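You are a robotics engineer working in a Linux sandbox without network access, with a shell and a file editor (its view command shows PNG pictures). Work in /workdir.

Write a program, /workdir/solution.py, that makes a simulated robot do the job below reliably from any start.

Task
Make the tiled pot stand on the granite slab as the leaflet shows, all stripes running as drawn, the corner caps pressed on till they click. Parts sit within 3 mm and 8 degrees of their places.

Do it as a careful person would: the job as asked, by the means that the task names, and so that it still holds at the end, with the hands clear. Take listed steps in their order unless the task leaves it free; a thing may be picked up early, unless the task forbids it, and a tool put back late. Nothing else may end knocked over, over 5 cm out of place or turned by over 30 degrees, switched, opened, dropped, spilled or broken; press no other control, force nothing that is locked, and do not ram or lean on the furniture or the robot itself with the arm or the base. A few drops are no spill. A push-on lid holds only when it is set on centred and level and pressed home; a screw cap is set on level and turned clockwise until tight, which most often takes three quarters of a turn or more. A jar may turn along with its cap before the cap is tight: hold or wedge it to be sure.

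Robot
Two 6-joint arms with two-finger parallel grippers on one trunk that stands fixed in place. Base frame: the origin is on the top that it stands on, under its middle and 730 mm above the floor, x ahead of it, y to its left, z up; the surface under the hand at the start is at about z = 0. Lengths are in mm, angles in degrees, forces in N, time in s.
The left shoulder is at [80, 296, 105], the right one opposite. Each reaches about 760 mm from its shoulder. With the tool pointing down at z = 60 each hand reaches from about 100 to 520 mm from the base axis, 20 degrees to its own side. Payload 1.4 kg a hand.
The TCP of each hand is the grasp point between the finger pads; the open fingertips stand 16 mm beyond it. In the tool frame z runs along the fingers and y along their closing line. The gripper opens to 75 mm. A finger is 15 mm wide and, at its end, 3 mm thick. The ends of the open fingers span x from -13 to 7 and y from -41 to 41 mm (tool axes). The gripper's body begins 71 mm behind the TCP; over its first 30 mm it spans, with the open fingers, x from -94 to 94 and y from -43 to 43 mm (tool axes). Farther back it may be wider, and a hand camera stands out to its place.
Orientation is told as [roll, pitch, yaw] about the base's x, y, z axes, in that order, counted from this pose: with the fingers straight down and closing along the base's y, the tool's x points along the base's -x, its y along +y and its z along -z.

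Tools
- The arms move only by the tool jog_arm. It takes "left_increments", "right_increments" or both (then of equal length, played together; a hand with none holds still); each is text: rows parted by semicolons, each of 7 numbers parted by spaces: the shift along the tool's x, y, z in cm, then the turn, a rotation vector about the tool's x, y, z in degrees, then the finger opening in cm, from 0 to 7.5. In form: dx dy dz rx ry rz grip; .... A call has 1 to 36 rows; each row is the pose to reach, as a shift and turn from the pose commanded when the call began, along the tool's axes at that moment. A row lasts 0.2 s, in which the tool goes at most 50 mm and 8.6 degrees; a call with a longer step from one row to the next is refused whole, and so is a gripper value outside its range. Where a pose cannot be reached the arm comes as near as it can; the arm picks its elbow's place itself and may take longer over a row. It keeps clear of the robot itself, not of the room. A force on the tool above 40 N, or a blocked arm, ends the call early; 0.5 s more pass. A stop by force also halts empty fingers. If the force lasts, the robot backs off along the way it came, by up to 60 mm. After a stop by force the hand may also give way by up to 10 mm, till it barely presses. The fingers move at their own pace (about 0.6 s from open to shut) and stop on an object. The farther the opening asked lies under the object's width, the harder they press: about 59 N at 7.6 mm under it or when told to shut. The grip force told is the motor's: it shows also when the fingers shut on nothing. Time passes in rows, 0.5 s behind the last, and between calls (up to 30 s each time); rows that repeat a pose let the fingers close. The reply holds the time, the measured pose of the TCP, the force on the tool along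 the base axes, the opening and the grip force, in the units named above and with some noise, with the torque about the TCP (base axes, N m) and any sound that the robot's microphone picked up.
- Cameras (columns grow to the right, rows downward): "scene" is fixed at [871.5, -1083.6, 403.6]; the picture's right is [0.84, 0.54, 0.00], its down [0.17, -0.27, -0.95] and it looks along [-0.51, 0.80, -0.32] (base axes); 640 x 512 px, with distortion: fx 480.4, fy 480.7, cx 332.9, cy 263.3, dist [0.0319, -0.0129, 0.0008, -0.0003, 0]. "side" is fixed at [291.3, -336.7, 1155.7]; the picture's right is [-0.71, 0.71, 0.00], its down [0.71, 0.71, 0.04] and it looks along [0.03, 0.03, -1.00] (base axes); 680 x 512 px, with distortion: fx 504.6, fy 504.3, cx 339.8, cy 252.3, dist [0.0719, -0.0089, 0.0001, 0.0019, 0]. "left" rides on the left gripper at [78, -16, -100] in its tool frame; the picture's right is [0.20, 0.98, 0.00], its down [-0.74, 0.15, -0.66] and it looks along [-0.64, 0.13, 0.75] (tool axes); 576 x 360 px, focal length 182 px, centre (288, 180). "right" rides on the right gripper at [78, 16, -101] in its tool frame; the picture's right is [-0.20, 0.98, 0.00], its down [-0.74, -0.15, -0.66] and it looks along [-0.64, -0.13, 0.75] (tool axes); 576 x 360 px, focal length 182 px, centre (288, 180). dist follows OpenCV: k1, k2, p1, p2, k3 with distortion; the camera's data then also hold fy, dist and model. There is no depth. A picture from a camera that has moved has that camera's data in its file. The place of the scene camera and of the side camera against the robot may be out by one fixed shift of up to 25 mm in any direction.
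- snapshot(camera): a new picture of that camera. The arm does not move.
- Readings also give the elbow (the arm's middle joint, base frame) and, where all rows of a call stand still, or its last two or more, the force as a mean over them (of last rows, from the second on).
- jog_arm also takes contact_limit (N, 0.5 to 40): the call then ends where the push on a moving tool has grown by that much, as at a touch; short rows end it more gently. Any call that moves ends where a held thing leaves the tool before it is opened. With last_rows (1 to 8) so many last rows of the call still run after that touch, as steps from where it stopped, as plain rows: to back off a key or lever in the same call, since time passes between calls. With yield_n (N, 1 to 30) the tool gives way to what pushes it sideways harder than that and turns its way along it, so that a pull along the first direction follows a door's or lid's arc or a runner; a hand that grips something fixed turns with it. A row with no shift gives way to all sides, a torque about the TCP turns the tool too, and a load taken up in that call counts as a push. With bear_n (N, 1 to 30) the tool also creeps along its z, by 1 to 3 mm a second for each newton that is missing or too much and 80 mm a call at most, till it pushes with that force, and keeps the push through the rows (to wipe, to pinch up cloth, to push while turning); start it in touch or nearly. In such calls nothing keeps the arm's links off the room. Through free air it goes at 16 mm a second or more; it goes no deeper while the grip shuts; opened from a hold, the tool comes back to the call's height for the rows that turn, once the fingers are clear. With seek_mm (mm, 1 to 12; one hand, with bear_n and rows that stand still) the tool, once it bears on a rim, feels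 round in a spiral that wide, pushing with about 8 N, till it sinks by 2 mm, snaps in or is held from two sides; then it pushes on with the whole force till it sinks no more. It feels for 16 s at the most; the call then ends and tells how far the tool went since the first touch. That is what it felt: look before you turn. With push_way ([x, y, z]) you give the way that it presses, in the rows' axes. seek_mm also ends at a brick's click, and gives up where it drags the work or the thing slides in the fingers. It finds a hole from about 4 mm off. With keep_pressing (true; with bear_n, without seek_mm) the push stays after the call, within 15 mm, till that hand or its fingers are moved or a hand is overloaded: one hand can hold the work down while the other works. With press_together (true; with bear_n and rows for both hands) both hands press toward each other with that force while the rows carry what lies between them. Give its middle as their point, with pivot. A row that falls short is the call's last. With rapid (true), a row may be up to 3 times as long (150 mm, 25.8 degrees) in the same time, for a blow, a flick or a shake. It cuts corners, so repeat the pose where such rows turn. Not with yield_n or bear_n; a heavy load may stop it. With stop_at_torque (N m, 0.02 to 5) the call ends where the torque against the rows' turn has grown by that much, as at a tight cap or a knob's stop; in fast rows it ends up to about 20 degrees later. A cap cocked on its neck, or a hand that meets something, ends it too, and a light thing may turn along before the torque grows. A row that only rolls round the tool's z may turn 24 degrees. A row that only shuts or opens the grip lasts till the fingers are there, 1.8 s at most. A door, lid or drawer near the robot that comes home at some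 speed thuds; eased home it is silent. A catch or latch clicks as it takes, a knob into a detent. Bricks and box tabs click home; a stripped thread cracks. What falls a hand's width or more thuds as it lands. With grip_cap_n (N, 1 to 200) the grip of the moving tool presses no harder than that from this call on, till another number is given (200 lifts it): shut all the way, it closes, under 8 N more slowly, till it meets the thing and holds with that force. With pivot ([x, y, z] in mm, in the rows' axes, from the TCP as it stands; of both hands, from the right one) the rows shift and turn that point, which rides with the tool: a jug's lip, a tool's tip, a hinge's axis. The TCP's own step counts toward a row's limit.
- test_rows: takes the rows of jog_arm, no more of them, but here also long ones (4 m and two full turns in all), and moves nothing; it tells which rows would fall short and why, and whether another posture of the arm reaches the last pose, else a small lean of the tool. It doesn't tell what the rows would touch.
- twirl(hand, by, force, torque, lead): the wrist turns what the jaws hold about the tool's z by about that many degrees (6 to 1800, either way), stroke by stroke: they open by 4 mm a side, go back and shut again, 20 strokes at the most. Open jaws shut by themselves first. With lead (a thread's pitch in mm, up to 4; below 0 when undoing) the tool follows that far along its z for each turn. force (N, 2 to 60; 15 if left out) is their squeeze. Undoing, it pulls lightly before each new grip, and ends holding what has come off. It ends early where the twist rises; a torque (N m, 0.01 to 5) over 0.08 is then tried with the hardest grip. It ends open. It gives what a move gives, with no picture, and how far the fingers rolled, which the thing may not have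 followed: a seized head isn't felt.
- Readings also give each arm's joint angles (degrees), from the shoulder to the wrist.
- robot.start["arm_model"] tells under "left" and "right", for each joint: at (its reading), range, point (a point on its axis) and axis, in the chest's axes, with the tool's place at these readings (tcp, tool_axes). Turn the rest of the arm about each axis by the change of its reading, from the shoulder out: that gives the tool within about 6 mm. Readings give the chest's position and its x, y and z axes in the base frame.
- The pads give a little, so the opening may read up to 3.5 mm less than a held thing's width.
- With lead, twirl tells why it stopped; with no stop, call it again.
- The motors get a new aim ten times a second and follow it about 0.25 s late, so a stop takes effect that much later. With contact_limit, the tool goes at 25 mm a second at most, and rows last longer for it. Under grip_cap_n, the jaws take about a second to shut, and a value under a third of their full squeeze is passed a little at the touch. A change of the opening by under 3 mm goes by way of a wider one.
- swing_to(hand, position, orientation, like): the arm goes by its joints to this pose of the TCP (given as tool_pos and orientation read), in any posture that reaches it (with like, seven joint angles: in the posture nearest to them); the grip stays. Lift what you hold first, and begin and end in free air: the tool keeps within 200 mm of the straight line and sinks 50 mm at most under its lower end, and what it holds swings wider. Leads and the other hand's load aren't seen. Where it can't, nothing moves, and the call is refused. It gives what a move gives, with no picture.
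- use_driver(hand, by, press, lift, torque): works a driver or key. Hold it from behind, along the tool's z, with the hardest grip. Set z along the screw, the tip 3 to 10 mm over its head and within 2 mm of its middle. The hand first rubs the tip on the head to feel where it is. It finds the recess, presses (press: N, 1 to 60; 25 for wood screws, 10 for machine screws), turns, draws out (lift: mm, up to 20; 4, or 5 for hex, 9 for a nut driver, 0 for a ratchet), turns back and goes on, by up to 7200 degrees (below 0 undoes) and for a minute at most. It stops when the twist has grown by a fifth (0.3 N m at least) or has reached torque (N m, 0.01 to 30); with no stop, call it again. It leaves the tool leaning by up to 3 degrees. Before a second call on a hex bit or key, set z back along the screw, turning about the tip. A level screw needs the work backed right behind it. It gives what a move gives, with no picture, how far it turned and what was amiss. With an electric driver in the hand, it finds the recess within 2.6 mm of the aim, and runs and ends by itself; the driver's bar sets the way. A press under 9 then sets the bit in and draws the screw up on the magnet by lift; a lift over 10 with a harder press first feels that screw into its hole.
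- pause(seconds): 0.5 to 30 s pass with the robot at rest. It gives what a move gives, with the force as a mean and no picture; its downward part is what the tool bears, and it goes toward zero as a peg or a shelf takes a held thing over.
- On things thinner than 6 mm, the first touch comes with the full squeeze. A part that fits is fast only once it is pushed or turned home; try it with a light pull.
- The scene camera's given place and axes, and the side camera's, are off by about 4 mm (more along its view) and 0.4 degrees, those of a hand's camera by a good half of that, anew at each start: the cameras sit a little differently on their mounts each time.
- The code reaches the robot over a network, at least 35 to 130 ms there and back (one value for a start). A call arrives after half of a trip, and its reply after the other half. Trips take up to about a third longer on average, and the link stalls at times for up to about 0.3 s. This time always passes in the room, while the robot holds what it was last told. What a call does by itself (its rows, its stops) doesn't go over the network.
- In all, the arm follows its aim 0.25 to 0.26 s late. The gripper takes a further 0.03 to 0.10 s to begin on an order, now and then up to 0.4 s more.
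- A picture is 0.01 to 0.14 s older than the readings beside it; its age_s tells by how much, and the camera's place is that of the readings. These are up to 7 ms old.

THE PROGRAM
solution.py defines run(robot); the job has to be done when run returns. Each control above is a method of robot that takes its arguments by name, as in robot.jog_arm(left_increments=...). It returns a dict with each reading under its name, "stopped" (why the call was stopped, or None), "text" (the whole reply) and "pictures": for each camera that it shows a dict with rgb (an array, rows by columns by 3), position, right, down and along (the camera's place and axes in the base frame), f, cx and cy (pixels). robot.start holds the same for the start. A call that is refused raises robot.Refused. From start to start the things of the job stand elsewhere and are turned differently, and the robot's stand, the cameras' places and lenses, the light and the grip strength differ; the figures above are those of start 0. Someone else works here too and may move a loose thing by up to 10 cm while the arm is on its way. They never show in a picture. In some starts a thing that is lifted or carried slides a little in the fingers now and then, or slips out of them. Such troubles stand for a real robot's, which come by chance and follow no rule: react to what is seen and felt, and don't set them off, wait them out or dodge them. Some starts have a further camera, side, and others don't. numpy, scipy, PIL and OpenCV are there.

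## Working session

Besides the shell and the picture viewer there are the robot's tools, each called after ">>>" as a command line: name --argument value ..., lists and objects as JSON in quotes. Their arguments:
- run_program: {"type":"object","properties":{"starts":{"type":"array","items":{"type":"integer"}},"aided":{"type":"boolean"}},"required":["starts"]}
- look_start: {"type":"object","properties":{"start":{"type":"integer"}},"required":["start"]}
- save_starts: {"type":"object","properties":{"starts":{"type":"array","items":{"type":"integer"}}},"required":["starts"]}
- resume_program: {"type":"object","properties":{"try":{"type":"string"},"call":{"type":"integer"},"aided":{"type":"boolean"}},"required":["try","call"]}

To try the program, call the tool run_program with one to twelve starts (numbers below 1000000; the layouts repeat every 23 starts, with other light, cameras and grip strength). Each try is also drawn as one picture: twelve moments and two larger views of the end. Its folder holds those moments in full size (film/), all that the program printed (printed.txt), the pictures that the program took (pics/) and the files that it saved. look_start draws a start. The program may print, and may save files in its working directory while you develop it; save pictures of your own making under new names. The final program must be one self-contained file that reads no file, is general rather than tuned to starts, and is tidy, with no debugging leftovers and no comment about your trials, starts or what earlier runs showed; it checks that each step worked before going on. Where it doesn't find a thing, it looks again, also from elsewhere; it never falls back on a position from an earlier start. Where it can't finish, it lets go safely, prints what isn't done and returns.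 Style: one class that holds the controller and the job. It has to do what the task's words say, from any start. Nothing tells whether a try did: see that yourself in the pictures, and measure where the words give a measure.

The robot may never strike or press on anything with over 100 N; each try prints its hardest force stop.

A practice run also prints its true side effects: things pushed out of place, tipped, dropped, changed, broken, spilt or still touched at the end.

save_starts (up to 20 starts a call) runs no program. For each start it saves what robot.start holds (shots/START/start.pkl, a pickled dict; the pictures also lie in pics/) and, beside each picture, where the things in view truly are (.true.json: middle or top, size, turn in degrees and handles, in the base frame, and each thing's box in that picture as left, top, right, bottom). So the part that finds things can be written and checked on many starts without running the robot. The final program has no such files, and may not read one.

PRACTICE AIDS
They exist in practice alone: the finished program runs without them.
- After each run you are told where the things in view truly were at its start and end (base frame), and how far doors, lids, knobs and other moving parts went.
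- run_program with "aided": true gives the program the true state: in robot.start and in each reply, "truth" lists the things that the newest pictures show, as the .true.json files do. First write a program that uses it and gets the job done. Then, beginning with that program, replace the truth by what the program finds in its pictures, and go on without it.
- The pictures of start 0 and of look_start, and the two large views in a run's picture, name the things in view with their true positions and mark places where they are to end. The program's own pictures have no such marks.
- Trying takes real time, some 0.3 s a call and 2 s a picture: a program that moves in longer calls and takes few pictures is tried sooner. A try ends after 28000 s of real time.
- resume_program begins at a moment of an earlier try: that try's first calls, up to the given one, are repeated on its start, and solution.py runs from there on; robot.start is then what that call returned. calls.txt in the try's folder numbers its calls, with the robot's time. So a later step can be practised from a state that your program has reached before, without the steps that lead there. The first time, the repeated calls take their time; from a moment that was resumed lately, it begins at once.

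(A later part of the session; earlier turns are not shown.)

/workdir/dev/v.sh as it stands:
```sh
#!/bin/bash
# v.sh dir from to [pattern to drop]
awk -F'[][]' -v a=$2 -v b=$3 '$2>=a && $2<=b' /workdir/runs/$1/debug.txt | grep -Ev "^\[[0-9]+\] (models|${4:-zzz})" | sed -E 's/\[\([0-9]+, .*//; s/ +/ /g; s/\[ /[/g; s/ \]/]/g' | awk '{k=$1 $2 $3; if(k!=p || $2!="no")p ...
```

```bash
cd /workdir/dev; sed -n 1,300p src/g_work.py
```

```text
    # ------------------------------------------------------------------------ measuring
    def sight_part(self, view, part, slack):
        """Measures a known part anew in a close view; tells whether it still lies about there."""
        if part.rough:
            return self.sight_inlaid(view, part, slack)
        kind, raised = part.kind, self.is_raised(part)
        rocking = (3, 3, 3) if raised else (2, 0.4, 0.4)
        spread = (slack, slack, *rocking, 0.01 if kind == "cap" else slack)
        guess = part.pose if raised else levelled(part.pose, 0)
        found = fit_part(view, kind, guess, spread, (slack + 2, 4, 2.5, 1.5))
        debug("part", part.kind, to_vector(inverse(part.pose) @ found.pose), "z", float(found.pose[2, 3]), float(found.share), float(found.likeness))  #dbg
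        if raised and kind == "cap" and found.pose[2, 3] < SLAB_TOP:     # too small to tell by size
            found.pose = levelled(along_ray(view, found.pose, SLAB_TOP))
        double = raised and self.is_placed(view, found)
        if not found.outlined or found.likeness < (0.5 if found.share > 0.8 else 0.7) or double:
            found = None if raised else self.find_near(view, part)
        if found is None:
            self.drop(part)
            self.doubt(part.pose)
            self.note_parts(view, 300, kind if raised else None)
            return False
        moved = length((found.pose - part.pose)[:2, 3])
        found.pose = max(found.pose @ symmetries(kind), key=lambda pose: pose[:3, 0] @ guess[:3, 0])
        part.pose, part.sharpness, part.upright = found.pose, found.sharpness, found.upright
        return moved < 25

    def find_near(self, view, part):
        """The part as a view shows it on the table some way from its known place, or None."""
        span = 100 + int(1.2 * HALF[part.kind][0])
        found = self.glimpses(view, part.kind, levelled(part.pose, 0), span,
                              [known for known in self.parts if known is not part])
        debug("near", [(one.pose[:2, 3], one.upright, float(one.share)) for one in found])  #dbg
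        return min(found, key=lambda one: length((one.pose - part.pose)[:2, 3]), default=None)

    def sight_held(self, view):
        """How the part lies in the tool's frame; it may have slid or swung between the pads."""
        held = view.arm.held
        if held.rough:
            return held.pose
        tight = (2.5, 0.5, 0.7, 0.3, 0.4, 0.5) if held.kind == "strip" else (2.5, 1, 1, 0.4, 1, 0.8)
        firm, free = (fit_part(view, held.kind, view.tool @ held.pose, spread, reaches,
                               pivot=inverse(held.pose) @ shift(z=TIP - 3))
                      for spread, reaches in ((tight, (5, 3, 2, 1.5)),
                                              ((6, 1, 3, 0.6, 7, 0.8), (10, 7, 4, 2.5, 1.5))))
        debug("held", to_vector(inverse(view.tool) @ firm.pose @ inverse(held.pose)), float(firm.share), to_vector(inverse(view.tool) @ free.pose @ inverse(held.pose)), float(free.share), float(firm.likeness))  #dbg
        poor, gain = {"cap": (0.45, 0.35), "strip": (0.6, 0.25)}.get(held.kind, (1, 0.12))
        if firm.share < poor and free.share > firm.share + gain:
            held.pose = inverse(view.tool) @ free.pose
            return held.pose
        return inverse(view.tool) @ firm.pose

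    def sight_slab(self, view, guess, slack):
        """Gives a view the slab's pose as it has it, wherever it may have been moved, if it can."""
        fit = refit_slab(view, guess, self.placed, slack)
        debug("slab", to_vector(inverse(guess) @ view.camera @ fit.pose), fit.count, float(fit.share), getattr(fit, "groups", 0))  #dbg
        if not fit.sound:
            other = find_slab(view, self.placed, heading(guess) + np.arange(-36, 37, 6), 60)
            debug("slab sought", other and (to_vector(inverse(guess) @ view.camera @ other.pose), other.count, other.share, other.groups))  #dbg
            if other is not None and other.count >= fit.count and (
                    other.sound or length((view.camera @ other.pose - guess)[:2, 3]) < 25):
                fit = other
            elif fit.share < 0.7 or fit.count < 50:
                return False
        view.slab = view.camera @ fit.pose
        self.slab = levelled(view.slab, 0)
        return True

    def sight_inlaid(self, view, part, slack):
        """Measures a part on the slab anew by the slab itself; tells whether that is in view."""
        place = inverse(self.slab) @ part.pose
        if not self.sight_slab(view, self.slab, slack):
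            return False
        part.pose = view.slab @ place
        return True

    def overlook_slab(self, arm, tries=5):
        """Yields views that show the slab from above, each from elsewhere."""
        points = carry(self.slab, np.array([(x, y, SLAB_TOP) for x in (-100, 0, 100)
                                            for y in (-100, 0, 100)]))
        sharp = sharpness(arm, self.lookouts, points)
        worth = (sharp > 0).mean(axis=1) ** 2 * np.minimum(sharp, 0.8).mean(axis=1)
        for _ in range(tries):
            view = self.visit(arm, worth)
            if view is None:
                return
            worth *= np.minimum(length((self.lookouts - view.q) / UNLIKE) / 1.5, 1)
            if self.sight_slab(view, self.slab, 6):
                yield view

    def overlook_rims(self):
        """Yields views that face what may lean on each of the slab's rims."""
        for side in range(0, 360, 90):
            slope = self.slab @ spin(2, side) @ shift(SLAB_HALF, z=SLAB_TOP) @ spin(1, 50)
            points, worths = carry(slope, np.outer((-100, 0, 100), (0, 1, 0))), []
            for arm in self.arms:
                eyes = (inverse(slope) @ tool_pose(arm, self.lookouts) @ arm.mount)[:, :3, 3]
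                sharp = np.minimum(sharpness(arm, self.lookouts, points).min(axis=1), 0.7)
                worths.append(sharp * (eyes[:, 2] / length(eyes) - 0.4))
            index = int(np.argmax(np.max(worths, axis=1)))
            view = self.visit(self.take_over(self.arms[index]), worths[index])
            if view is not None and self.sight_slab(view, self.slab, 6):
                yield view

    # ------------------------------------------------------------------------ fetching
    def approach(self, arm, part, hold, sight):
        """Brings the tool above its hold on a part and looks; tells whether the part is there."""
        there = self.travel(arm, hovering(arm, part.pose @ hold)) and sight(self.look(arm), part, 6)
        if not there:
            self.failed_picks.append((arm, part.pose @ hold))
        return there

    def pick(self, arm, part, grasp):
        """Takes a loose part up, once the fingers are seen to stand right beside it."""
        self.take_over(arm)
        size, q = width(part.kind), joints_for(arm, part.pose @ grasp)
        self.rise(arm, CARRY_HEIGHT - 6, 8)
        arm.grip = next((size + extra for extra in (20, 13)
                         if self.elbow_room(arm, q, size + extra, part) > 5), size + 7)
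        if not self.approach(arm, part, grasp, self.sight_part) or part.upright:
            return
        if self.elbow_room(arm, joints_for(arm, part.pose @ grasp), size + 7, part) < -1.5:
            debug("no room")  #dbg
            return
        trim = np.zeros(3)
        for leeway in (1, 1.2, 1.5, 2, 0):
            if not leeway or not self.descend(arm, shift(*trim) @ part.pose @ grasp, 16):
                self.failed_picks.append((arm, part.pose @ grasp))
                return
            view = self.look(arm)
            if not self.sight_part(view, part, 3) or part.upright:
                return
            miss = ((view.tool - part.pose @ grasp) @ (0, 0, TIP, 1))[:3]
            debug("pick miss", miss, arm.force)  #dbg
            stopped = self.is_raised(part) and arm.force[2] > 3.5 and 0 < miss[2] < 3.5
            if length(miss[:2]) < 3 * leeway and (abs(miss[2] + 0.5) < 1.3 * leeway or stopped):
                break
            trim = np.clip(trim - 0.4 * (miss + (0, 0, 0.5)), -3, 3)
        self.take(arm, part, grasp)

    def take(self, arm, part, grasp):
        """Shuts the fingers and lifts the part, if the opening shows that they have it."""
        size = width(part.kind)
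        least, most = (THICKNESS, size + 2) if part.rough else (size, size)
        self.set_grip(arm, least - 8)
        debug("closed", arm.opening)  #dbg
        if not least - 3.5 < arm.opening < most + 1.5:
            self.failed_picks.append((arm, part.pose @ grasp))
            self.set_grip(arm, max(size, arm.opening) + 10)
            if part.rough:
                self.lose(part)
            return
        self.drop(part)
        self.footing.append(part.pose[:2, 3])
        self.fetches = 0
        off = to_vector(inverse(tool_pose(arm, arm.q)) @ part.pose @ grasp)
        off[1::2] = 0                                  # the pads centre and square the part
        tries = 2 if not self.is_raised(part) else 1 if part.kind in TILES else 0
        arm.held = Record(kind=part.kind, pose=from_vector(off) @ inverse(grasp), tries=tries,
                          grasp=grasp, width=least, rough=part.rough)
        self.rise(arm)

    def press(self, arm, part, poke, push, move, sight):
        """Sets the shut fingertips on a part, bears down and slides them by move."""
        self.take_over(arm)
        self.rise(arm, CARRY_HEIGHT - 6, 8)
        arm.grip = 0.0
        before = part.pose
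        if (not self.approach(arm, part, inverse(before) @ levelled(before) @ poke, sight)
                or length((part.pose - before)[:2, 3]) > 15):
            return False
        tool = levelled(part.pose) @ poke
        if self.descend(arm, tool, 14, push) and np.any(move):
            self.play(arm, self.line(arm, shift(z=-push) @ tool, move, 3 + length(move) / 25))
        debug("pressed", arm.force, (inverse(tool) @ tool_pose(arm, arm.q))[:3, 3], (tool_pose(arm, arm.q) - tool)[:3, 3], move)  #dbg
        self.rise(arm)
        return True

    def shove(self, arm, part, poke, move):
        """Moves a part over the table with the shut fingertips and looks where it has gone."""
        debug("shove", part.kind, arm.name, part.pose[:2, 3], move, float(180 - lean(poke)), (poke @ shift(z=TIP))[:3, 3])  #dbg
        tool = levelled(part.pose) @ poke
        if self.press(arm, part, poke, 3, move, self.sight_part):
            self.failed_picks.append((arm, tool))
            if self.is_raised(part):
                return self.lose(part)
            part.pose = shift(*move * (1 - RUN_UP / length(move))) @ levelled(part.pose, 0)
            self.rise(arm, 80)
            self.sight_part(self.look(arm), part, 6)

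    def prod(self, part, push, move=(0, 0, 0)):
        """Presses a part on the slab with whichever arm is best placed."""
        costs = [self.poke_costs(arm, part, move=move) + 3 * (arm is not self.active)
                 for arm in self.arms]
        which, index = np.unravel_index(np.argmin(costs), np.shape(costs))
        if np.isfinite(np.min(costs)):
            self.press(self.arms[which], part, pokes()[0][index], push, move, self.sight_inlaid)

    def fetch(self, kind):
        """One step toward holding a part of this kind; one that defies the fingers is moved."""
        pick, shove = self.choose_pick(kind), None
        self.fetches += 1
        if pick is None or self.fetches % 4 == 0:
            shove = self.choose_shove(self.loose(kind) if pick is None else [pick[1]])
        if shove is not None:
            self.fetches = 0
            self.shove(*shove)
        elif pick is not None:
            self.pick(*pick)
        else:
            self.fetches = 0
            self.search(kind)

    # ------------------------------------------------------------------------ placing
    def release(self, arm, pose, inserted=False):
        """Lets go of a part that is to stand at this pose."""
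        kind, arm.held = arm.held.kind, None
        tool = tool_pose(arm, arm.q)  #dbg
        self.set_grip(arm, width(kind) + 8, ease=True)
        debug("opened", arm.opening, (tool_pose(arm, arm.q) - tool)[:3, 3])  #dbg
        self.rise(arm)
        self.parts.append(loose_part(kind, pose, inserted=inserted))

    def sightings(self, arm, place):
        """Brings the held part over a place; yields (view, its pose, its goal) at each look."""
        slab = self.slab
        hover = shift(z=CARRY_HEIGHT - SLAB_TOP) @ slab @ place @ inverse(arm.held.pose)
        if not self.travel(arm, joints_for(arm, hover)):
            return
        for slack in (6,) + (2,) * 9:
            if arm.held is None:
                return
            view = self.look(arm)
            seen = view.tool @ self.sight_held(view)
            if not self.sight_slab(view, slab, slack):
                next(self.overlook_slab(arm), None)
                return
            slab = view.slab
            debug("MISS", arm.held.kind, slack, to_vector(inverse(slab @ place) @ seen), arm.force)  #dbg
            if length((seen - slab @ place)[:2, 3]) > 20:
                return
            yield view, seen, slab @ place

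    def is_hemmed_in(self, held, place):
        """Whether fingers that opened with the part at this place would meet its neighbours."""
        fingers = carry(place @ inverse(held.pose), finger_skin(width(held.kind) + 8))
        return any(box_distance(fingers, part.pose, half_size(part.kind)).min() < 1
                   for part in self.placed)

    def let_in(self, arm, place):
        """Lets a tile slip into its field from just above it, with the fingertips over the joints.

        Fingers that opened inside a joint would lever a strip off its pins.
        """
        half = HALF[arm.held.kind][0]
        tips = np.array([(x, y, TIP) for x in (TIP_BACK, TIP_FRONT) for y in (-half, half)])
        for count, (view, seen, goal) in enumerate(self.sightings(arm, place)):
            off = to_vector(inverse(goal) @ seen)
            skew = np.abs(off[:2]).max() + half * abs(np.radians(off[5]))
            gap = carry(inverse(goal) @ view.tool, tips)[:, 2].min() - THICKNESS
            debug("let in", float(skew), float(gap))  #dbg
            if skew < 0.85 + 0.15 * count and 0.6 < gap < 4:
                return self.release(arm, self.slab @ place, inserted=True)
            grasp = inverse(seen) @ view.tool
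            lift = THICKNESS + 2 - carry(grasp, tips)[:, 2].min()
            self.descend(arm, goal @ shift(z=lift) @ grasp, 9)

    def has_entered(self, view, kind, seen, goal, misses):
        """Whether the held part, seen at this pose, is down over its pins or between its ribs."""
        off = to_vector(inverse(goal) @ seen)
        aside, height = length(off[:2]), off[2]
        if kind == "cap":                 # too small for its distance to be told by its size
            aside = min(aside, length((along_ray(view, seen, goal[2, 3] + 1) - goal)[:2, 3]))
            return self.clicks > self.count("cap") or height < 4.6 and aside < 2.8
        if kind == "strip":               # a fingertip may meet the rib before the strip is down
            perched = height + DOWEL * abs(np.radians(off[4])) < 6.3 and aside < 2.3
        else:
            perched = misses > 0 and height < 7 and aside < 1.5
        return perched or height < 4.6 and aside < 2.8

    def insert(self, arm, place):
        """Lines the held part up over its place, lowers it and lets go only once it has gone in."""
        kind = arm.held.kind
        barrier = RIDGE if kind in TILES else PIN_TOP - SLAB_TOP
        stage, bias, misses, blocked = "carried", np.eye(4), 0, 0
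        for view, seen, goal in self.sightings(arm, place):
            seen = view.tool @ bias @ inverse(view.tool) @ seen
            *aside, height = (inverse(goal) @ seen)[:3, 3]
            if stage == "pressed":
                if self.has_entered(view, kind, seen, goal, misses):
                    return self.release(arm, self.slab @ place, inserted=True)
                misses, blocked = misses + 1, blocked + (height > barrier + 5.5)
                if kind == "cap" and 4.6 <= height < 11:
                    true = along_ray(view, seen, goal[2, 3] + barrier)     # it rests on the stud
                    if length((true - seen)[:3, 3]) < 4:
                        bias = inverse(view.tool) @ true @ inverse(seen) @ view.tool @ bias
                        seen = true
            if blocked > 1 or misses > 3:
                return
            tool = goal @ inverse(seen) @ view.tool
```

```bash
cd /workdir/dev; sed -n 300,570p src/g_work.py; cat src/h_run.py
```

```text
            tool = goal @ inverse(seen) @ view.tool
            if stage == "pressed" and kind == "cap" and misses == 2 and 4.6 <= height < 11:
                down = -inverse(tool)[:3, 2]
                self.play(arm, np.array([arm.q] * 3), bear_n=6, seek_mm=3, push_way=down.tolist())
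            elif stage == "lined up" and length(aside) < 4:
                self.descend(arm, tool, barrier + 10, push=4)
                stage = "pressed"
            else:
                self.descend(arm, shift(z=barrier + 4) @ tool, 9)
                stage = "lined up"

    def touch_down(self, arm, spot):
        """Lowers the held part on a spot of the table that proves free; tells whether it has."""
        debug("spot", spot[:2, 3])  #dbg
        tool = spot @ arm.held.grasp
        if not self.travel(arm, joints_for(arm, shift(z=34) @ tool)) or arm.held is None:
            self.seen[length(self.ground - spot[:3, 3]) < 45] = 0
            return False
        self.note_parts(self.look(arm), 250)
        if self.table_room(arm.held.kind, spot[None])[0] < 5:
            return False
        self.descend(arm, tool, 16, push=5)
        return arm.held is not None

    def set_down(self, arm):
        """Puts the held part where it can be taken up with a better grasp."""
        spot = self.free_spot(arm, arm.held.kind, [arm.held.grasp])
        if spot is None:
            raise RuntimeError(f"there is no room to set the {NAMES[arm.held.kind]} down")
        if self.touch_down(arm, spot):
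            self.release(arm, levelled(tool_pose(arm, arm.q) @ arm.held.pose, 0))

    def right_cap(self, arm):
        """Sets down a cap that may have tumbled, and rolls it on till it stands upright."""
        def swing(start, end, height):
            holds = rolling_holds(np.linspace(start, end, 30), height + 6)
            self.follow(arm, np.vstack([arm.command, joints_for(arm, spot @ holds)]))
            self.descend(arm, spot @ rolling_holds(end, height), 6)

        grasp, size = arm.held.grasp, width("cap")
        arm.held.grasp = grasp = spin(2, np.degrees(np.arctan2(grasp[0, 1], grasp[1, 1]))) @ grasp
        spot = self.free_spot(arm, "cap", [grasp, *rolling_holds((-SWING, SWING), ROLL_LOW)])
        if spot is None:
            return self.set_down(arm)
        if not self.touch_down(arm, spot):
            return
        for tilt in (np.degrees(np.arcsin(grasp[0, 2])), SWING, SWING):
            self.set_grip(arm, size + 10, ease=True)
            swing(tilt, -SWING, ROLL_LOW)
            spot, tumbled = cap_from_above(self.look(arm), spot)
            if not tumbled:
                break
            debug("TURN OVER", float(tilt))  #dbg
            self.descend(arm, spot @ rolling_holds(-SWING, ROLL_LOW), 6)
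            self.set_grip(arm, size - 8)
            debug("regrip", arm.opening, arm.force)  #dbg
            if arm.held is not None:
                swing(-SWING, SWING, ROLL_HIGH)
            if arm.held is None:
                return
        self.release(arm, spot)

    def deliver(self, arm):
        """Takes the held part to the slab, or to the table if it is no good there as it is held."""
        costs, places = self.slot_costs(arm, arm.held.kind, inverse(arm.held.pose)[None])
        if not np.isfinite(costs[0]) or not arm.held.tries:
            doubtful = arm.held.kind == "cap" and arm.held.tries < 2
            return self.right_cap(arm) if doubtful else self.set_down(arm)
        slot, place = places[0]
        arm.held.tries -= 1
        slot.failures += 1
        if slot.kind in TILES and self.is_hemmed_in(arm.held, place):
            self.let_in(arm, place)
        else:
            self.insert(arm, place)

    # ------------------------------------------------------------------------ checking
    def judge(self, view, kind, place, inserted=False):
        """The part that a view shows near a place, and whether it is seated there.

        A cap or strip that rests on its pins fits the picture only well beside its place.  A strip
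        that was seen going down over its pins need only be there still.
        """
        goal = view.slab @ place
        others = [part for part in self.on_slab() if length((part.pose - goal)[:2, 3]) > 10]
        free = (2, 2, 2.5, 3, 3, 0.01 if kind == "cap" else 2)
        home = {"cap": (2, 2, 0.7, 0.5, 0.5, 0.01), "strip": (1.5, 1.5, 0.5, 0.3, 0.3, 0.5)}
        reaches = (6, 4, 2.5, 1.5) if kind == "cap" else (4, 2.5, 1.5)
        found = fit_part(view, kind, goal, home.get(kind, free), reaches, others)
        off = to_vector(inverse(goal) @ found.pose)
        if kind == "cap":
            found.seated = found.share > 0.78 and found.likeness > 0.6 and length(off[:2]) < 2
        elif kind == "strip":
            found.seated = (inserted and redness(view, goal) > 0.03
                            or found.share > 0.7 and found.likeness > 0.4 and length(off[:2]) < 2.5)
        else:
            found.seated = (found.share > 0.5 and found.likeness > 0.6
                            and length(off[:2]) < 1.8 and off[2] < 2 and length(off[3:]) < 3)
        debug("JUDGE", kind, off, float(found.share), float(found.likeness), found.seated)  #dbg
        if not found.seated:
            found = fit_part(view, kind, goal, free, (6, 4, 2.5, 1.5), others)
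            found.seated = False
            debug("judge free", kind, to_vector(inverse(goal) @ found.pose), float(found.share), float(found.likeness))  #dbg
        found.seen = found.seated or found.share > 0.5 and found.likeness > 0.6
        return found

    def at_slot(self, kind):
        """A (loose part, free slot, place) where such a part lies nearly right, or None."""
        for part, slot in itertools.product(self.loose(kind), self.slots):
            for place in slot.pose @ symmetries(kind) if slot.kind == kind else ():
                off = to_vector(inverse(self.slab @ place) @ part.pose)
                if length(off[:2]) < 7 and abs(off[5]) < 11 and part.nudges < 4:
                    return part, slot, place
        return None

    def views_of(self, pose):
        """Yields views of a place on the slab, the nearest first."""
        if length((tool_pose(self.active, self.active.q) - pose)[:2, 3]) < 60:
            view = self.look(self.active)
            if self.sight_slab(view, self.slab, 3):
                yield view
        yield from self.overlook_slab(self.take_over(self.nearest_arm()), 3)

    def fill(self, slot, place):
        """Takes a slot as done."""
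        self.slots = [other for other in self.slots if other is not slot]
        self.placed.append(Record(kind=slot.kind, slot=slot, pose=place))
        seated = self.on_slab()[-1]
        self.parts = [part for part in self.parts
                      if part.kind != slot.kind or length((part.pose - seated.pose)[:2, 3]) > 9]

    def seat(self, part, slot, place):
        """Checks a part at its place; presses a doubtful strip home, rubs a tile off a rib."""
        part.nudges += 1
        astray = None
        for view in self.views_of(part.pose):
            found = self.judge(view, part.kind, place, part.inserted and part.nudges > 1)
            clicked = part.kind == "cap" and self.clicks > self.count("cap")
            if found.seated or clicked and found.seen:
                self.drop(part)
                return self.fill(slot, place)
            if part.kind == "strip" and part.inserted and part.nudges == 1:
                part.pose = self.slab @ place
                return self.prod(part, 10)
            if found.seen and part.kind in TILES:
                part.pose = self.slab @ inverse(view.slab) @ found.pose
                way = part.pose[:2, 2] * 20 + (self.slab @ place - part.pose)[:2, 3]
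                return self.prod(part, 6, np.r_[(9 + 2 * part.nudges) * way / length(way), 0])
            astray = found if found.seen else astray
        if astray is None:
            self.lose(part)
        else:
            part.pose, part.nudges = astray.pose, 4

    def count(self, kind):
        """How many parts of a kind are in their places."""
        return sum(part.kind == kind for part in self.placed)

    def nearest_arm(self):
        return min(self.arms, key=lambda arm: length((arm.base - self.slab)[:2, 3]))

    def click_caps(self):
        """Presses the placed caps, the latest first, till there has been a click for each."""
        caps = [part for part in self.on_slab() if part.kind == "cap"]
        for push, cap in itertools.product((16, 30), caps[::-1]):
            if self.clicks < len(caps):
                self.prod(cap, push)

    def recover(self, kind):
        """Looks for a part that has left the fingers."""
        def nearby():
            return sum(length((part.pose - place)[:2, 3]) < 150 for part in self.loose(kind))

        place, self.lost = levelled(self.lost, 0), None
        known, by_slab = nearby(), self.slab_gap(place[None, :3, 3])[0] < 100
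        self.doubt(place)
        self.rise(self.active, 70)
        self.set_grip(self.active, OPEN)
        self.note_parts(self.look(self.active), 300, kind if by_slab else None)
        if by_slab and nearby() <= known:
            self.search_slab(kind)

    def inspect(self):
        """Looks the work over from several sides and reopens the places that are not right."""
        suspects = [part for part in self.placed if part.kind != "cap" or self.clicks < 4]
        for view in self.overlook_slab(self.take_over(self.nearest_arm()), 4):
            suspects = [part for part in suspects
                        if not self.judge(view, part.kind, part.pose).seated]
            if not suspects:
                return
        for part in suspects:
            debug("SUSPECT", part.kind, part.pose[:2, 3])  #dbg
            self.placed = [other for other in self.placed if other is not part]
            self.slots.append(part.slot)
            if part.kind == "strip":                   # it may stand askew on its pins
                self.prod(loose_part(part.kind, self.slab @ part.pose), 10)
            self.parts.append(loose_part(part.kind, self.slab @ part.pose, inserted=True))

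    # ------------------------------------------------------------------------ the whole job
    def step(self, kind):
        """Does the next thing toward filling a place of this kind."""
        keep(self, _DBG.n)  #dbg
        nearly = self.at_slot(kind)
        if self.active.held is not None:
            self.deliver(self.active)
        elif self.lost is not None:
            self.recover(kind)
        elif nearly is not None:
            caps = self.count("cap")
            self.seat(*nearly)
            if self.count("cap") > caps:
                self.click_caps()
        else:
            self.fetch(kind)

    def assemble(self):
        """Fills the places in the leaflet's order; stops at a step that cannot be finished."""
        for kind in STEPS:
            patience = 0
            while any(slot.kind == kind for slot in self.slots):
                left = len(self.slots)
                self.step(kind)
                patience = 0 if len(self.slots) < left else patience + 1
                if patience > PATIENCE:
                    raise RuntimeError(f"one {NAMES[kind]} could not be found or put in its place")
            self.click_caps()

    def work(self):
        """Does the whole job; whatever happens, it ends with empty hands and tells what is left."""
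        try:
            self.survey()
            for _ in range(3):
                self.assemble()
                self.inspect()
                if not self.slots:
                    break
        except Exception as error:
            print("Stopped:", error)
            debug(_tb.format_exc())  #dbg
        for kind in STEPS:
            missing = sum(slot.kind == kind for slot in self.slots)
            if missing:
                print(f"Not done: {missing} x {NAMES[kind]} not in place")
        if self.clicks < self.count("cap"):
            print("Not done: a corner cap was not heard to click")
        self.withdraw()

    def withdraw(self):
        """Puts down what is held, at worst right where the hand is, and takes the hands away."""
        arm = self.active
        for _ in range(3):
            if arm.held is not None:
                with suppress(RuntimeError):
                    self.set_down(arm)
        if arm.held is not None:
            tool = tool_pose(arm, arm.q)
            down = self.line(arm, tool, (0, 0, -self.lowest(arm, arm.q)), 4)
            self.play(arm, down, contact_limit=12)
            if arm.held is not None:
                self.release(arm, tool_pose(arm, arm.q) @ arm.held.pose)
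        if self.leaflet is not None:
            for arm in self.arms:
                self.park(arm)


def run(robot):
    PotStandBuilder(robot).work()
```

```bash
cd /workdir/dev; cat src/e_look.py
```

```text
    # ------------------------------------------------------------------------ looking
    def look(self, arm):
        """A view from this arm's hand camera."""
        picture = self.robot.snapshot(camera=arm.name)["pictures"][arm.name]
        told = shift(*picture["position"])
        axes = np.transpose([picture[axis] for axis in ("right", "down", "along")])
        told[:3, :3] = Rotation.from_matrix(axes).as_matrix()
        arm.q = solve_joints(arm.side, inverse(shoulder(arm.side)) @ told
                             @ inverse(camera_mount(arm.side)))
        view = Record(arm=arm, q=arm.q.copy(), other_q=self.other(arm).q.copy(),
                      held=arm.held, opening=arm.opening, image=picture["rgb"])
        view.call = _DBG.n  #dbg
        self.situate(view)
        return view

    def situate(self, view):
        """Works out from the arm's model where a picture was taken, and the table's shade."""
        view.tool = tool_pose(view.arm, view.q)
        view.camera = view.tool @ view.arm.mount
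        view.clear = hand_mask(view.arm.mount, view.opening)
        top, valid = top_view(view, below(view, 0), 8.0, 280)
        colours = top[valid] if valid.any() else view.image[view.clear > 0]
        grey = colours.mean(axis=1)
        dark = colours[grey <= np.percentile(grey, 60)]
        view.table = float(np.median(dark.mean(axis=1)))
        view.tint = dark.mean(axis=0) / dark.mean()

    def in_sight(self, view, points):
        """Which points a view shows, past the arms, the mast and the leaflet."""
        eye = view.camera[:3, 3]
        seen = sample(view.clear, project(carry(inverse(view.camera), points))) > 0.99
        own, own_sizes = arm_balls(view.arm, view.q)
        others, sizes = arm_balls(self.other(view.arm), view.other_q)
        gripper = len(BALLS[3])
        centres = np.vstack([own[:-gripper], others, TRUNK[:, :3]])
        radii = np.r_[own_sizes[:-gripper], sizes, TRUNK[:, 3]]
        seen &= (segment_distance(centres[:, None], eye, points) > radii[:, None] - 8).all(axis=0)
        if self.leaflet is not None:
            rays = eye + np.linspace(0.05, 1, 20)[:, None, None] * (points - eye)
            seen &= leaflet_distance(rays, self.leaflet).min(axis=0) > 0
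        return seen

    def visit(self, arm, worth, margin=20):
        """Goes to the most worthwhile lookout that it can reach and takes a picture there."""
        order = np.argsort(-worth)[:150]
        order = order[worth[order] > 0]
        for index in order[self.clearance(arm, self.lookouts[order]) > margin][:12]:
            if self.travel(arm, self.lookouts[index], margin):
                return self.look(arm)
        return None

    # ------------------------------------------------------------------------ calibrating
    def note_slab(self, view):
        """Takes a view of the bare slab as a measurement for the arm's model."""
        fit = find_slab(view)
        if fit is None or not fit.sound:
            return
        seen = view.camera @ fit.pose
        place = np.r_[seen[:2, 3], heading(seen)]
        self.slab_places = self.slab_places or [place]
        quarter = 90 * round((self.slab_places[-1][2] - place[2]) / 90)
        axes = np.kron(np.eye(2), spin(2, quarter)[:3, :3])
        spread = axes.T @ inverse(fit.information) @ axes
        spread += np.diag(np.square([0.8, 0.8, 0.8, 0.13, 0.13, 0.13]))
        sight = Record(q=view.q, pose=fit.pose @ spin(2, quarter), place=len(self.slab_places) - 1,
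                       weight=inverse(np.linalg.cholesky(spread)))
        view.arm.sights.append(sight)
        misfit, places, models = self.misfit, self.slab_places, [arm.model for arm in self.arms]
        self.adjust_models()
        if self.misfit > misfit + 22:                  # the slab has been moved
            debug("slab moved", self.misfit - misfit)  #dbg
            self.slab_places = places + [place + (0, 0, quarter)]
            sight.place += 1
            for arm, model in zip(self.arms, models):
                set_model(arm, model)
            self.adjust_models()

    def adjust_models(self):
        """Fits both arms' models and the slab's places to all views of the slab."""
        def misses(arm, model, places):
            set_model(arm, model)
            found = [(model - MODEL) / MODEL_SPREAD]
            if arm.sights:
                q, poses, weights, index = (np.array([getattr(sight, key) for sight in arm.sights])
                                            for key in ("q", "pose", "weight", "place"))
                slabs = np.array([flat(*place) for place in places.reshape(-1, 3)])[index]
                miss = to_vector(inverse(tool_pose(arm, q) @ arm.mount @ poses) @ slabs)
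                found += list(np.einsum("nij,nj->ni", weights, miss))
            return np.concatenate(found)

        def all_misses(values):
            *models, places = np.split(values, (len(MODEL), 2 * len(MODEL)))
            return np.concatenate([misses(arm, model, places)
                                   for arm, model in zip(self.arms, models)])

        values = np.concatenate([arm.model for arm in self.arms] + self.slab_places)
        for _ in range(2):
            miss = all_misses(values)
            slope = np.transpose([(all_misses(values + step) - miss) / 0.01
                                  for step in 0.01 * np.eye(len(values))])
            change = np.zeros(len(values))
            for _ in range(6):
                weighted = slope.T / np.sqrt(1 + ((miss + slope @ change) / 2) ** 2)
                change = -np.linalg.solve(weighted @ slope + 1e-6 * np.eye(len(values)),
                                          weighted @ miss)
            values = values + change
        self.misfit = np.sum(8 * (np.sqrt(1 + (all_misses(values) / 2) ** 2) - 1))
        self.slab_places = list(values[2 * len(MODEL):].reshape(-1, 3))
        self.slab = flat(*self.slab_places[-1])
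        debug("models", len(self.arms[0].sights), len(self.arms[1].sights), float(self.misfit))  #dbg

    def fit_fingers(self, arm, views):
        """Finds where the camera truly sits from the dark fingers in its pictures."""
        image = np.percentile([view.image for view in views], 88, axis=0).astype(np.float32)
        still = Record(image=image, clear=np.ones(PICTURE, np.float32))
        fit = fit_pose(still, inverse(camera_mount(arm.side)), finger_edges(views[-1].opening),
                       (5, 5, 5, 0.01, 0.01, 0.01), (10, 8, 5, 3, 2))
        debug("fingers", fit.share, (inverse(fit.pose) - camera_mount(arm.side))[:3, 3])  #dbg
        if fit.share > 0.6:
            arm.finger_mount = inverse(fit.pose)
            set_model(arm, arm.model)

    def fold(self, arm):
        """Draws an arm in and up where it stands, then turns it inward."""
        corners = [arm.command, np.r_[arm.command[0], FOLDED[1:5], arm.command[5]],
                   np.r_[FOLDED[:5], -110]]
        self.follow(arm, from_polar(between(to_polar(np.array(corners)))))

    def look_round(self):
        """The first pictures, from folded postures that need no knowledge of the room."""
        views = []
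        for arm in self.arms:
            self.fold(arm)
            self.settle(arm)
        for azimuth in (35, 15, 50):
            for arm in self.arms:
                for roll in (-110, -55, 0, 55, 110):
                    self.follow(arm, between([arm.command, np.r_[azimuth, FOLDED[1:5], roll]]))
                    views.append(self.look(arm))
                self.fit_fingers(arm, views[-5:])
                for view in views[-5:]:
                    self.situate(view)
                    self.note_slab(view)
            if self.slab is not None:
                for view in views:
                    self.situate(view)
                self.leaflet = find_leaflet(views, self.slab, 0.3)
                if self.leaflet is not None:
                    return views
        raise RuntimeError("the slab or the leaflet is not to be seen")

    def park(self, arm):
        """Takes an arm up out of the other's way; tells whether it is there."""
        return length(arm.command - PARKED) < 1 or self.travel(arm, PARKED)

    def take_over(self, arm):
        """Makes way for an arm to work."""
        self.park(self.other(arm))
        self.active = arm
        return arm

    def calibrate(self, arm):
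        """Views the slab from unlike postures, which shows how the arm truly stands."""
        points = carry(self.slab, np.array([(x, y, SLAB_TOP) for x in (-90, -30, 30, 90)
                                            for y in (-90, -30, 30, 90)]))
        views = []
        while len(views) < 14 and len(arm.sights) < 9 + (len(views) < 6) * 99:
            sharp = sharpness(arm, self.lookouts, points)
            tried = [sight.q for sight in arm.sights] + [view.q for view in views] + [FOLDED]
            novelty = length((self.lookouts[:, None] - tried) / UNLIKE).min(axis=1)
            worth = (sharp > 0).mean(axis=1) ** 2 * np.minimum(sharp.mean(axis=1), 0.7) * novelty
            view = self.visit(arm, worth, 50 if len(arm.sights) < 3 else 35)
            if view is None:
                break
            views.append(view)
            self.note_slab(view)
        return views

    def survey(self):
        """Finds slab and leaflet, calibrates both arms and notes the parts seen meanwhile."""
        views = self.look_round()
        for arm in sorted(self.arms, key=lambda arm: -len(arm.sights)):
            views += self.calibrate(self.take_over(arm))
        for view in views:
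            self.situate(view)
        leaflet = find_leaflet(views, self.slab, 0.5)
        self.leaflet = self.leaflet if leaflet is None else leaflet
        self.footing += [(self.leaflet @ shift(y=y))[:2, 3] for y in (-150, 150)]
        for view in views:
            self.note_parts(view)

    # ------------------------------------------------------------------------ finding parts
    def slab_gap(self, points):
        return box_distance(points, self.slab, np.array([SLAB_HALF, SLAB_HALF, PIN_TOP / 2]))

    def on_slab(self):
        """The placed parts, in the world's frame."""
        return [Record(kind=part.kind, pose=self.slab @ part.pose) for part in self.placed]

    def is_raised(self, part):
        """Whether a loose part lies on the slab rather than on the table."""
        gap = self.slab_gap(carry(part.pose, outline(part.kind))).min()
        return part.pose[2, 3] > 3 and gap < 5 + lean(part.pose) / 4

    def is_placed(self, view, part):
        """Whether what a view shows as a loose part may just be one of the placed ones."""
        if part.kind == "strip":
            brown = [one for one in self.on_slab() if one.kind in ("strip", "centre")]
            return lines_up(view, part, brown)
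        seen = along_ray(view, part.pose, SLAB_TOP)
        return any(length((one.pose - seen)[:2, 3]) < 9 or overlap(one, part)
                   for one in self.on_slab() if HALF[one.kind] == HALF[part.kind])

    def is_stray(self, view, part):
        """Whether what a view shows on the slab can truly be a loose part that rests there."""
        lying = [one for one in self.loose(part.kind) if not self.is_raised(one)]
        return (part.sharpness > 0.55 and self.is_raised(part) and part.pose[2, 3] < 36
                and carry(part.pose, outline(part.kind))[:, 2].min() > -7
                and not self.is_placed(view, part) and not lines_up(view, part, lying))

    def is_off_slab(self, view, part):
        """Whether what a view shows as a part on the table is nothing that belongs to the slab."""
        inner = carry(levelled(part.pose, THICKNESS), 0.7 * outline(part.kind))
        return self.slab_gap(inner).min() > 0 and not self.is_placed(view, part)

    def inland(self, points):
        """How far points lie inside the area that is known to be table."""
        lying = [part.pose[:2, 3] for part in self.parts if part.sharpness > 0.4]
        return depth_in_hull(points, self.footing + lying + [self.slab[:2, 3]])

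    def drop(self, part):
        self.parts = [known for known in self.parts if known is not part]

    def lose(self, part):
        """Gives up what is known of a part; it is looked for round its last place next."""
        self.drop(part)
        self.lost = part.pose

    def reach_to(self, points):
        """How far points lie from the nearer shoulder, as seen from above."""
        return np.min([length(points[..., :2] - arm.base[:2, 3]) for arm in self.arms], axis=0)

    def is_plausible(self, view, part, share=0.6):
        """Whether a view can have shown that share of a part at its place, within reach."""
        corners = carry(part.pose, 0.7 * outline(part.kind) + (0, 0, THICKNESS))
        held = view.held and [Record(kind=view.held.kind, pose=view.tool @ view.held.pose)]
        return (self.in_sight(view, corners).mean() >= share
                and not (held and lines_up(view, part, held))
                and self.reach_to(corners).min() < FULL_REACH)

    def note(self, part):
        """Adds a part to the known ones, unless something has been seen there more sharply."""
        rivals = [known for known in self.parts if overlap(known, part)]
        if all(part.sharpness > min(0.85 * known.sharpness, 0.7) for known in rivals):
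            self.parts = [known for known in self.parts if not overlap(known, part)] + [part]

    def note_parts(self, view, span=400, stray=None):
        """Adds the loose parts on the table, and those of the stray kind on the slab."""
        shown = self.in_sight(view, self.ground) & (
            np.abs(self.ground - view.camera[:3, 3])[:, :2].max(axis=1) < span - 60)
        self.seen = np.maximum(self.seen, shown * sharpness(view.arm, view.q[None], self.ground)[0])
        for part in find_parts(view, below(view, 0), span):
            if self.is_off_slab(view, part) and self.is_plausible(view, part):
                self.note(part)
        if stray:
            for part in self.glimpses(view, stray, self.slab, 250, self.parts):
                self.note(part)
            for part in find_strays(view, self.slab, stray) if stray != "strip" else ():
                if self.is_stray(view, part) and self.is_plausible(view, part):
                    self.note(part)

    def glimpses(self, view, kind, plane, span, known):
        """The unknown parts of a kind that a view shows on the table, if only in part."""
        return [part for part in find_parts(view, plane, span, kind)
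                if self.is_off_slab(view, part) and self.is_plausible(view, part, 0.2)
                and not any(overlap(part, other) for other in known)]

    def follow_up(self, view, kind):
        """Takes a second look, from elsewhere, at what a view shows only in part or from afar."""
        arm, postures = view.arm, self.lookouts
        for glimpse in self.glimpses(view, kind, below(view, 0), 520, self.parts)[:3]:
            corners = carry(glimpse.pose, 1.3 * outline(kind) + (0, 0, THICKNESS))
            closer = self.visit(arm, sharpness(arm, postures, corners).min(axis=1))
            part = closer and self.find_near(closer, glimpse)
            debug("glimpse", kind, glimpse.pose[:2, 3], part and part.pose[:2, 3])  #dbg
            if part and length((part.pose - glimpse.pose)[:2, 3]) < 45:
                return self.note(part)

    def loose(self, kind):
        return [part for part in self.parts if part.kind == kind]

    def doubt(self, pose):
        """Marks the surroundings of a place as worth another look."""
        near = length(self.ground[:, :2] - pose[:2, 3]) < 140
        self.seen[near], self.interest[near] = 0, 5

    def search(self, kind):
        """Looks over what it has not yet seen well, till it knows one more such part."""
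        weight = (self.interest * (leaflet_distance(self.ground, self.leaflet) > 5)
                  * (self.reach_to(self.ground) < FULL_REACH - 30))
        weight /= 1 + (length(self.ground - self.slab[:3, 3]) / 330) ** 4
        known, wanted = len(self.loose(kind)), 0.45
        for _ in range(14):
            cells = np.flatnonzero(weight * (wanted - self.seen) > 0.002)
            if not len(cells):
                break
            sharp = [np.minimum(sharpness(arm, self.lookouts, self.ground[cells]), wanted)
                     for arm in self.arms]
            gains = [(np.maximum(one - np.maximum(self.seen[cells], 0.2), 0) @ weight[cells])
                     * (1.3 if arm is self.active else 1) for arm, one in zip(self.arms, sharp)]
            index = int(np.argmax([gain.max() for gain in gains]))
            arm = self.take_over(self.arms[index])
            view = self.visit(arm, gains[index])
            if view is None:
                weight[cells] *= np.where(sharp[index][gains[index].argmax()] > 0.2, 0.3, 1)
                continue
            self.note_parts(view)
            if len(self.loose(kind)) <= known:
                self.follow_up(view, kind)
            weight *= np.where(sharpness(arm, view.q[None], self.ground)[0] > 0.3, 0.4, 1)
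            debug("search", kind, arm.name, float(gains[index].max()), len(self.parts))  #dbg
            if len(self.loose(kind)) > known:
                return
        self.seen = np.minimum(self.seen, 0.31)       # the next search begins afresh
        self.search_slab(kind)

    def search_slab(self, kind):
        """Looks over the slab from several sides for a part that has fallen on it."""
        known, placed, views = len(self.loose(kind)), len(self.placed), []
        for view in itertools.chain(self.overlook_slab(self.take_over(self.nearest_arm()), 5),
                                    self.overlook_rims() if kind in TILES else ()):
            views.append(view)
            for slot in self.slots:
                if slot.kind == kind and slot.failures and self.judge(view, kind, slot.pose).seated:
                    self.fill(slot, slot.pose)
            self.note_parts(view, 300, kind)
            if len(self.loose(kind)) <= known and len(self.placed) == placed:
                self.follow_up(view, kind)
            debug("search slab", kind, len(self.parts))  #dbg
            if len(self.loose(kind)) > known or len(self.placed) > placed:
                return
        if kind == "strip" and len(views) > 2:
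            lying = [Record(kind=kind, pose=inverse(self.slab) @ part.pose)
                     for part in self.loose(kind)]
            rod = find_rod(views, self.placed + lying)
            if rod is not None:
                part = loose_part(kind, self.slab @ shift(z=-1.5) @ rod)
                part.rough = self.is_raised(part)
                self.parts.append(part)
```

```bash
cd /workdir/runs; for d in 025_*; do echo $d $(grep -c LEANT $d/debug.txt) $(grep -c "no route" $d/debug.txt) $(grep -c LOST $d/debug.txt) "$(grep heard $d/debug.txt | tail -1 | cut -c1-80)" $(tail -1 $d/debug.txt | cut -c1-60); done; grep -n -E "JUDGE strip|choose strip|MISS strip|SUSPECT|pressed" 025_start243/debug.txt | cut -c1-150
```

```text
025_start234 0 0 0 [133] heard snap 4 [417] cpu 29.24 rss 567
025_start235 0 0 2 [171] heard snap 4 [529] cpu 40.01 rss 536
025_start236 0 0 0 [193] heard snap 4 [483] cpu 34.10 rss 475
025_start238 0 0 0 [150] heard snap 4 [421] cpu 27.23 rss 499
025_start239 0 0 0 [142] heard snap 4 [373] cpu 29.29 rss 535
025_start240 0 0 1 [133] heard snap 4 [452] cpu 38.51 rss 453
025_start241 0 0 0 [151] heard snap 4 [455] cpu 38.35 rss 488
025_start242 0 0 0 [145] heard snap 4 [403] cpu 27.33 rss 541
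025_start243 0 0 0 [136] heard snap 4 [440] cpu 30.34 rss 570
025_start245 0 0 0 [136] heard snap 4 [452] cpu 30.53 rss 456
025_start246 0 0 0 [484] heard snap 4 [664] cpu 37.32 rss 446
025_start251 0 0 0 [142] heard snap 4 [429] cpu 30.10 rss 516
133:[138] choose strip right [ 270.91 -382.11] tilt 0.00 2.51
141:[146] MISS strip 6 [-3.16  3.59 31.15  0.14  0.24 -0.2 ] [-1.5 -1.9 -0.5]
145:[148] MISS strip 2 [ 0.38  1.53 12.65  0.03  0.43  0.19] [ 0.3 -1.   0.3]
149:[150] MISS strip 2 [ 1.45  0.61  4.9  -0.26 -0.21 -0.83] [-0.7  0.6  8.5]
152:[153] JUDGE strip [ 1.39 -1.81  0.4   0.01 -0.03  0.16] 0.66 0.78 False
156:[156] pressed [ 2.3 -0.2 15.5] [-1.1   1.09 -2.99] [1.35 0.76 2.99] (0, 0, 0)
158:[158] JUDGE strip [ 0.14 -0.35  1.82 -0.03  0.54  0.37] 0.77 0.88 True
159:[158] choose strip right [ 393.63 -284.13] tilt 0.00 7.05
162:[160] choose strip right [ 440.84 -302.39] tilt 12.00 3.20
173:[170] MISS strip 6 [-0.99  0.74 30.56  0.27  0.68  0.31] [ 1.6 -0.4 -0.7]
177:[172] MISS strip 2 [-0.67 -0.69 12.28  0.07  0.28 -0.23] [ 0.5 -0.6  0.5]
181:[174] MISS strip 2 [-0.41  0.03  3.05  0.01 -0.15  0.25] [ 0.6 -0.2  7.8]
184:[177] JUDGE strip [-0.37 -0.4   0.13 -0.   -0.04 -0.01] 0.88 0.79 True
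186:[179] choose strip right [ 472.5  -514.92] tilt 12.00 4.28
197:[194] MISS strip 6 [-1.18  3.2  25.91  1.29 -0.13 -0.88] [ 1.4  1.2 -0.2]
201:[196] MISS strip 2 [ 1.58 -0.1  11.86 -0.14 -0.27  0.22] [-0.1 -0.1  0.8]
205:[198] MISS strip 2 [ 0.81 -0.52  2.76 -0.19  0.21 -0.04] [0.6 0.9 6.6]
208:[201] JUDGE strip [ 0.28  0.14  0.13  0.02  0.08 -0.67] 0.78 0.70 True
210:[203] choose strip right [ 216.37 -516.68] tilt 0.00 3.40
218:[211] MISS strip 6 [ 0.1   0.88 34.32 -0.53 -0.05 -0.85] [-1.1 -1.1 -0.4]
222:[213] MISS strip 2 [-0.79  0.36 13.78  0.03 -0.32 -0.05] [-0.9 -0.4  1. ]
226:[215] MISS strip 2 [ 0.65  0.28  2.03 -0.24 -0.16  0.5 ] [1.2 1.4 6.2]
229:[218] JUDGE strip [ 0.89 -0.79  0.05 -0.01 -0.15  0.01] 0.80 0.78 True
486:[434] JUDGE strip [ 3.03  0.17 -0.25 -0.02  0.25 -0.63] 0.89 0.67 False
488:[434] JUDGE strip [ 0.68  0.23  0.06 -0.01 -0.06  0.26] 0.96 0.72 True
489:[434] JUDGE strip [ 0.6  -0.26 -0.19  0.13 -0.08 -0.06] 0.94 0.63 True
490:[434] JUDGE strip [ 1.95  3.6   0.21 -0.19 -0.08  0.6 ] 0.72 0.53 False
503:[436] JUDGE strip [ 0.36  1.12  0.05  0.02 -0.02  0.04] 0.44 0.58 False
505:[436] JUDGE strip [ 0.3   0.36 -0.12 -0.    0.03 -0.48] 0.89 0.65 True
508:[438] JUDGE strip [-0.63 -0.77  1.38  0.    0.38  0.6 ] 0.77 0.55 True
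```

```bash
cd /workdir/dev; ./v.sh 025_start243 144 160 ; ./v.sh 025_start243 430 445; cat shw.py; cat t95.py; ls ../runs/025_start243 ../runs/025_start243/film | head -40
```

```text
[146] held [-0.5 0.06 -0.9 -0.01 0.35 -0.52] 0.83 [-0.5 0.42 -2.23 0.04 1.56 -0.18] 0.84 0.93
[146] slab [-1.04 0.55 0.74 -0.08 0.19 0.21] 343 0.98 
[146] MISS strip 6 [-3.16 3.59 31.15 0.14 0.24 -0.2] [-1.5 -1.9 -0.5]
[147] descend [-0.28 -0.13 0.09 0.07 -0.23 -0.35] [0.29 0.61 0.29 0.37 0.57 0.61] [0.3 -1. 0.3]
[148] held [-0.62 -0.28 -1.07 0.02 0.51 -0.73] 0.90 [-0.74 -0.04 -2.26 0.01 1.86 -0.41] 0.92 0.97
[148] slab [0.71 0.01 -0.18 0.05 -0.18 -0.04] 341 0.99 
[148] MISS strip 2 [0.38 1.53 12.65 0.03 0.43 0.19] [0.3 -1. 0.3]
[149] descend [-0.22 0.26 0.69 0.82 -0.19 -0.52] [0.14 0.53 0.34 0.4 0.45 0.42] [-0.7 0.6 8.5]
[150] held [-1.26 -0.3 -1.6 0.02 0.29 -0.2] 0.73 [-1.47 -0.7 -3.94 0.02 2.52 -0.55] 0.74 1.00
[150] slab [-0. 0.06 -0.41 -0.02 -0.01 -0.01] 337 0.98 
[150] MISS strip 2 [1.45 0.61 4.9 -0.26 -0.21 -0.83] [-0.7 0.6 8.5]
[151] opened 26.20 [0.49 0.01 0.37]
[153] slab [-0.18 -1.5 0.31 -0.1 0.21 -0.15] 371 0.95 
[153] JUDGE strip [1.39 -1.81 0.4 0.01 -0.03 0.16] 0.66 0.78 False
[153] judge free strip [0.41 -1.06 4.35 -1.17 3.76 -0.66] 0.70 0.81
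[155] slab [-0.39 -0.02 0.02 0.13 0.21 -0.14] 268 0.87 
[156] descend [0.14 0.01 0.7 0.59 0.2 -0.01] [0.14 0.53 0.34 0.4 0.45 0.42] [2.3 -0.2 15.5]
[156] pressed [2.3 -0.2 15.5] [-1.1 1.09 -2.99] [1.35 0.76 2.99] (0, 0, 0)
[158] slab [-0.31 1.59 0.18 0.14 0.13 0.3] 242 0.87 
[158] JUDGE strip [0.14 -0.35 1.82 -0.03 0.54 0.37] 0.77 0.88 True
[158] choose strip right [393.63 -284.13] tilt 0.00 7.05
[160] part strip [21.63 -3.82 5.74 0.03 0.06 4.23] z 6.27 0.42 0.02
[160] near []
[160] choose strip right [440.84 -302.39] tilt 12.00 3.20
[434] slab [-1.63 0.17 0.1 0.39 -0.03 -0.31] 1302 0.93 
[434] JUDGE strip [3.03 0.17 -0.25 -0.02 0.25 -0.63] 0.89 0.67 False
[434] judge free strip [0.31 0.72 4.87 -0.44 3.87 -1.07] 0.99 0.74
[434] JUDGE strip [0.68 0.23 0.06 -0.01 -0.06 0.26] 0.96 0.72 True
[434] JUDGE strip [0.6 -0.26 -0.19 0.13 -0.08 -0.06] 0.94 0.63 True
[434] JUDGE strip [1.95 3.6 0.21 -0.19 -0.08 0.6] 0.72 0.53 False
[434] judge free strip [0.87 2.53 1.27 -8.23 -0.88 1.23] 0.90 0.58
[434] JUDGE centre [-0.17 -0.43 0.41 0.3 -0.54 -0.12] 1.00 0.89 True
[434] JUDGE grey [0.77 0.06 -0.59 0. 0.72 0.05] 1.00 0.98 True
[434] JUDGE grey [-0.06 0.18 -0.31 0.41 0.17 0.04] 1.00 0.97 True
[434] JUDGE grey [-0.35 0.23 -0.14 -0.47 0.17 0.19] 0.90 0.91 True
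[434] JUDGE grey [-0.28 -0.42 0.12 0.44 0.17 0.16] 0.93 0.00 False
[434] judge free grey [-0.28 -0.41 0.18 0.55 0.14 0.15] 0.93 0.00
[434] JUDGE cream [-0.04 -0.19 -0.22 -0.65 0.26 0.25] 1.00 0.94 True
[434] JUDGE cream [0.46 -0.86 -1.32 0.21 -0.2 0.19] 1.00 0.84 True
[434] JUDGE cream [0.53 -0.04 0.33 0.12 0.12 0.34] 1.00 0.87 True
[434] JUDGE cream [-0.35 -0.38 -0.09 -0.48 -0.24 0.43] 1.00 0.88 True
[436] slab [0.46 2.25 1.26 -0.06 -0.26 0.25] 1257 0.87 
[436] JUDGE strip [0.36 1.12 0.05 0.02 -0.02 0.04] 0.44 0.58 False
[436] judge free strip [2.78 -0.34 -2.13 2.8 -9.08 -2.48] 0.38 0.62
[436] JUDGE strip [0.3 0.36 -0.12 -0. 0.03 -0.48] 0.89 0.65 True
[436] JUDGE grey [-0.61 -0.21 -0.78 0.67 -0.23 0.46] 0.99 0.91 True
[438] slab [-0.45 -1.41 0.6 -0.06 0.29 0.04] 1223 0.88 
[438] JUDGE strip [-0.63 -0.77 1.38 0. 0.38 0.6] 0.77 0.55 True
[440] cpu 30.34 rss 570
from off import *
import off; off.debug=lambda *a:0
# shw.py run:call,call ... -> pictures with the known parts drawn in
ims=[]
for a in sys.argv[1:]:
    t,c=a.split(':');d=rundir(t if '_' in t else f'*_start{t}')
    for j,i,v in at_calls(d,[int(x) for x in c.split(',')]):
        im=np.clip(v.image*1.2,0,255).astype(np.uint8).copy()
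        for p in j.parts+j.on_slab():
            px=project(carry(inverse(v.camera)@p.pose,outline(p.kind)+(0,0,11)))
            for u in px: cv2.circle(im,tuple(np.round(u).astype(int)),1,(255,0,0),-1)
        cv2.putText(im,f'{t}:{i} {v.q.round(0)}',(2,14),0,.5,(0,255,0));ims.append(im)
save('a.png',mont(ims,min(3,len(ims))))
from off import *
ims=[]
for a in sys.argv[1:]:
    s,calls=a.split(':'); L=readlog(rundir(s if '_' in s else '02?_start'+s),False)
    for i in map(int,calls.split(',')):
        while L[i][0]!='snapshot': i+=1
        im=cv2.resize(np.clip(pic(L,i)[105:215,228:348]*1.3,0,255).astype(np.uint8),None,fx=2.5,fy=2.5,interpolation=cv2.INTER_CUBIC);cv2.putText(im,f'{s}:{i}',(2,14),0,.5,(0,255,0));ims.append(im)
save('a.png',mont(ims,6))
../runs/025_start243:
calls.txt
debug.txt
film
film.png
log.pk
pics
printed.txt
solution.py
state_105.pk
state_117.pk
state_118.pk
state_128.pk
state_137.pk
state_138.pk
state_144.pk
state_152.pk
state_157.pk
state_158.pk
state_160.pk
state_168.pk
state_176.pk
state_177.pk
state_179.pk
state_191.pk
state_200.pk
state_201.pk
state_203.pk
state_209.pk
state_217.pk
state_218.pk
state_233.pk
state_242.pk
state_243.pk
state_249.pk
state_257.pk
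state_258.pk
state_270.pk
state_279.pk
state_280.pk
```

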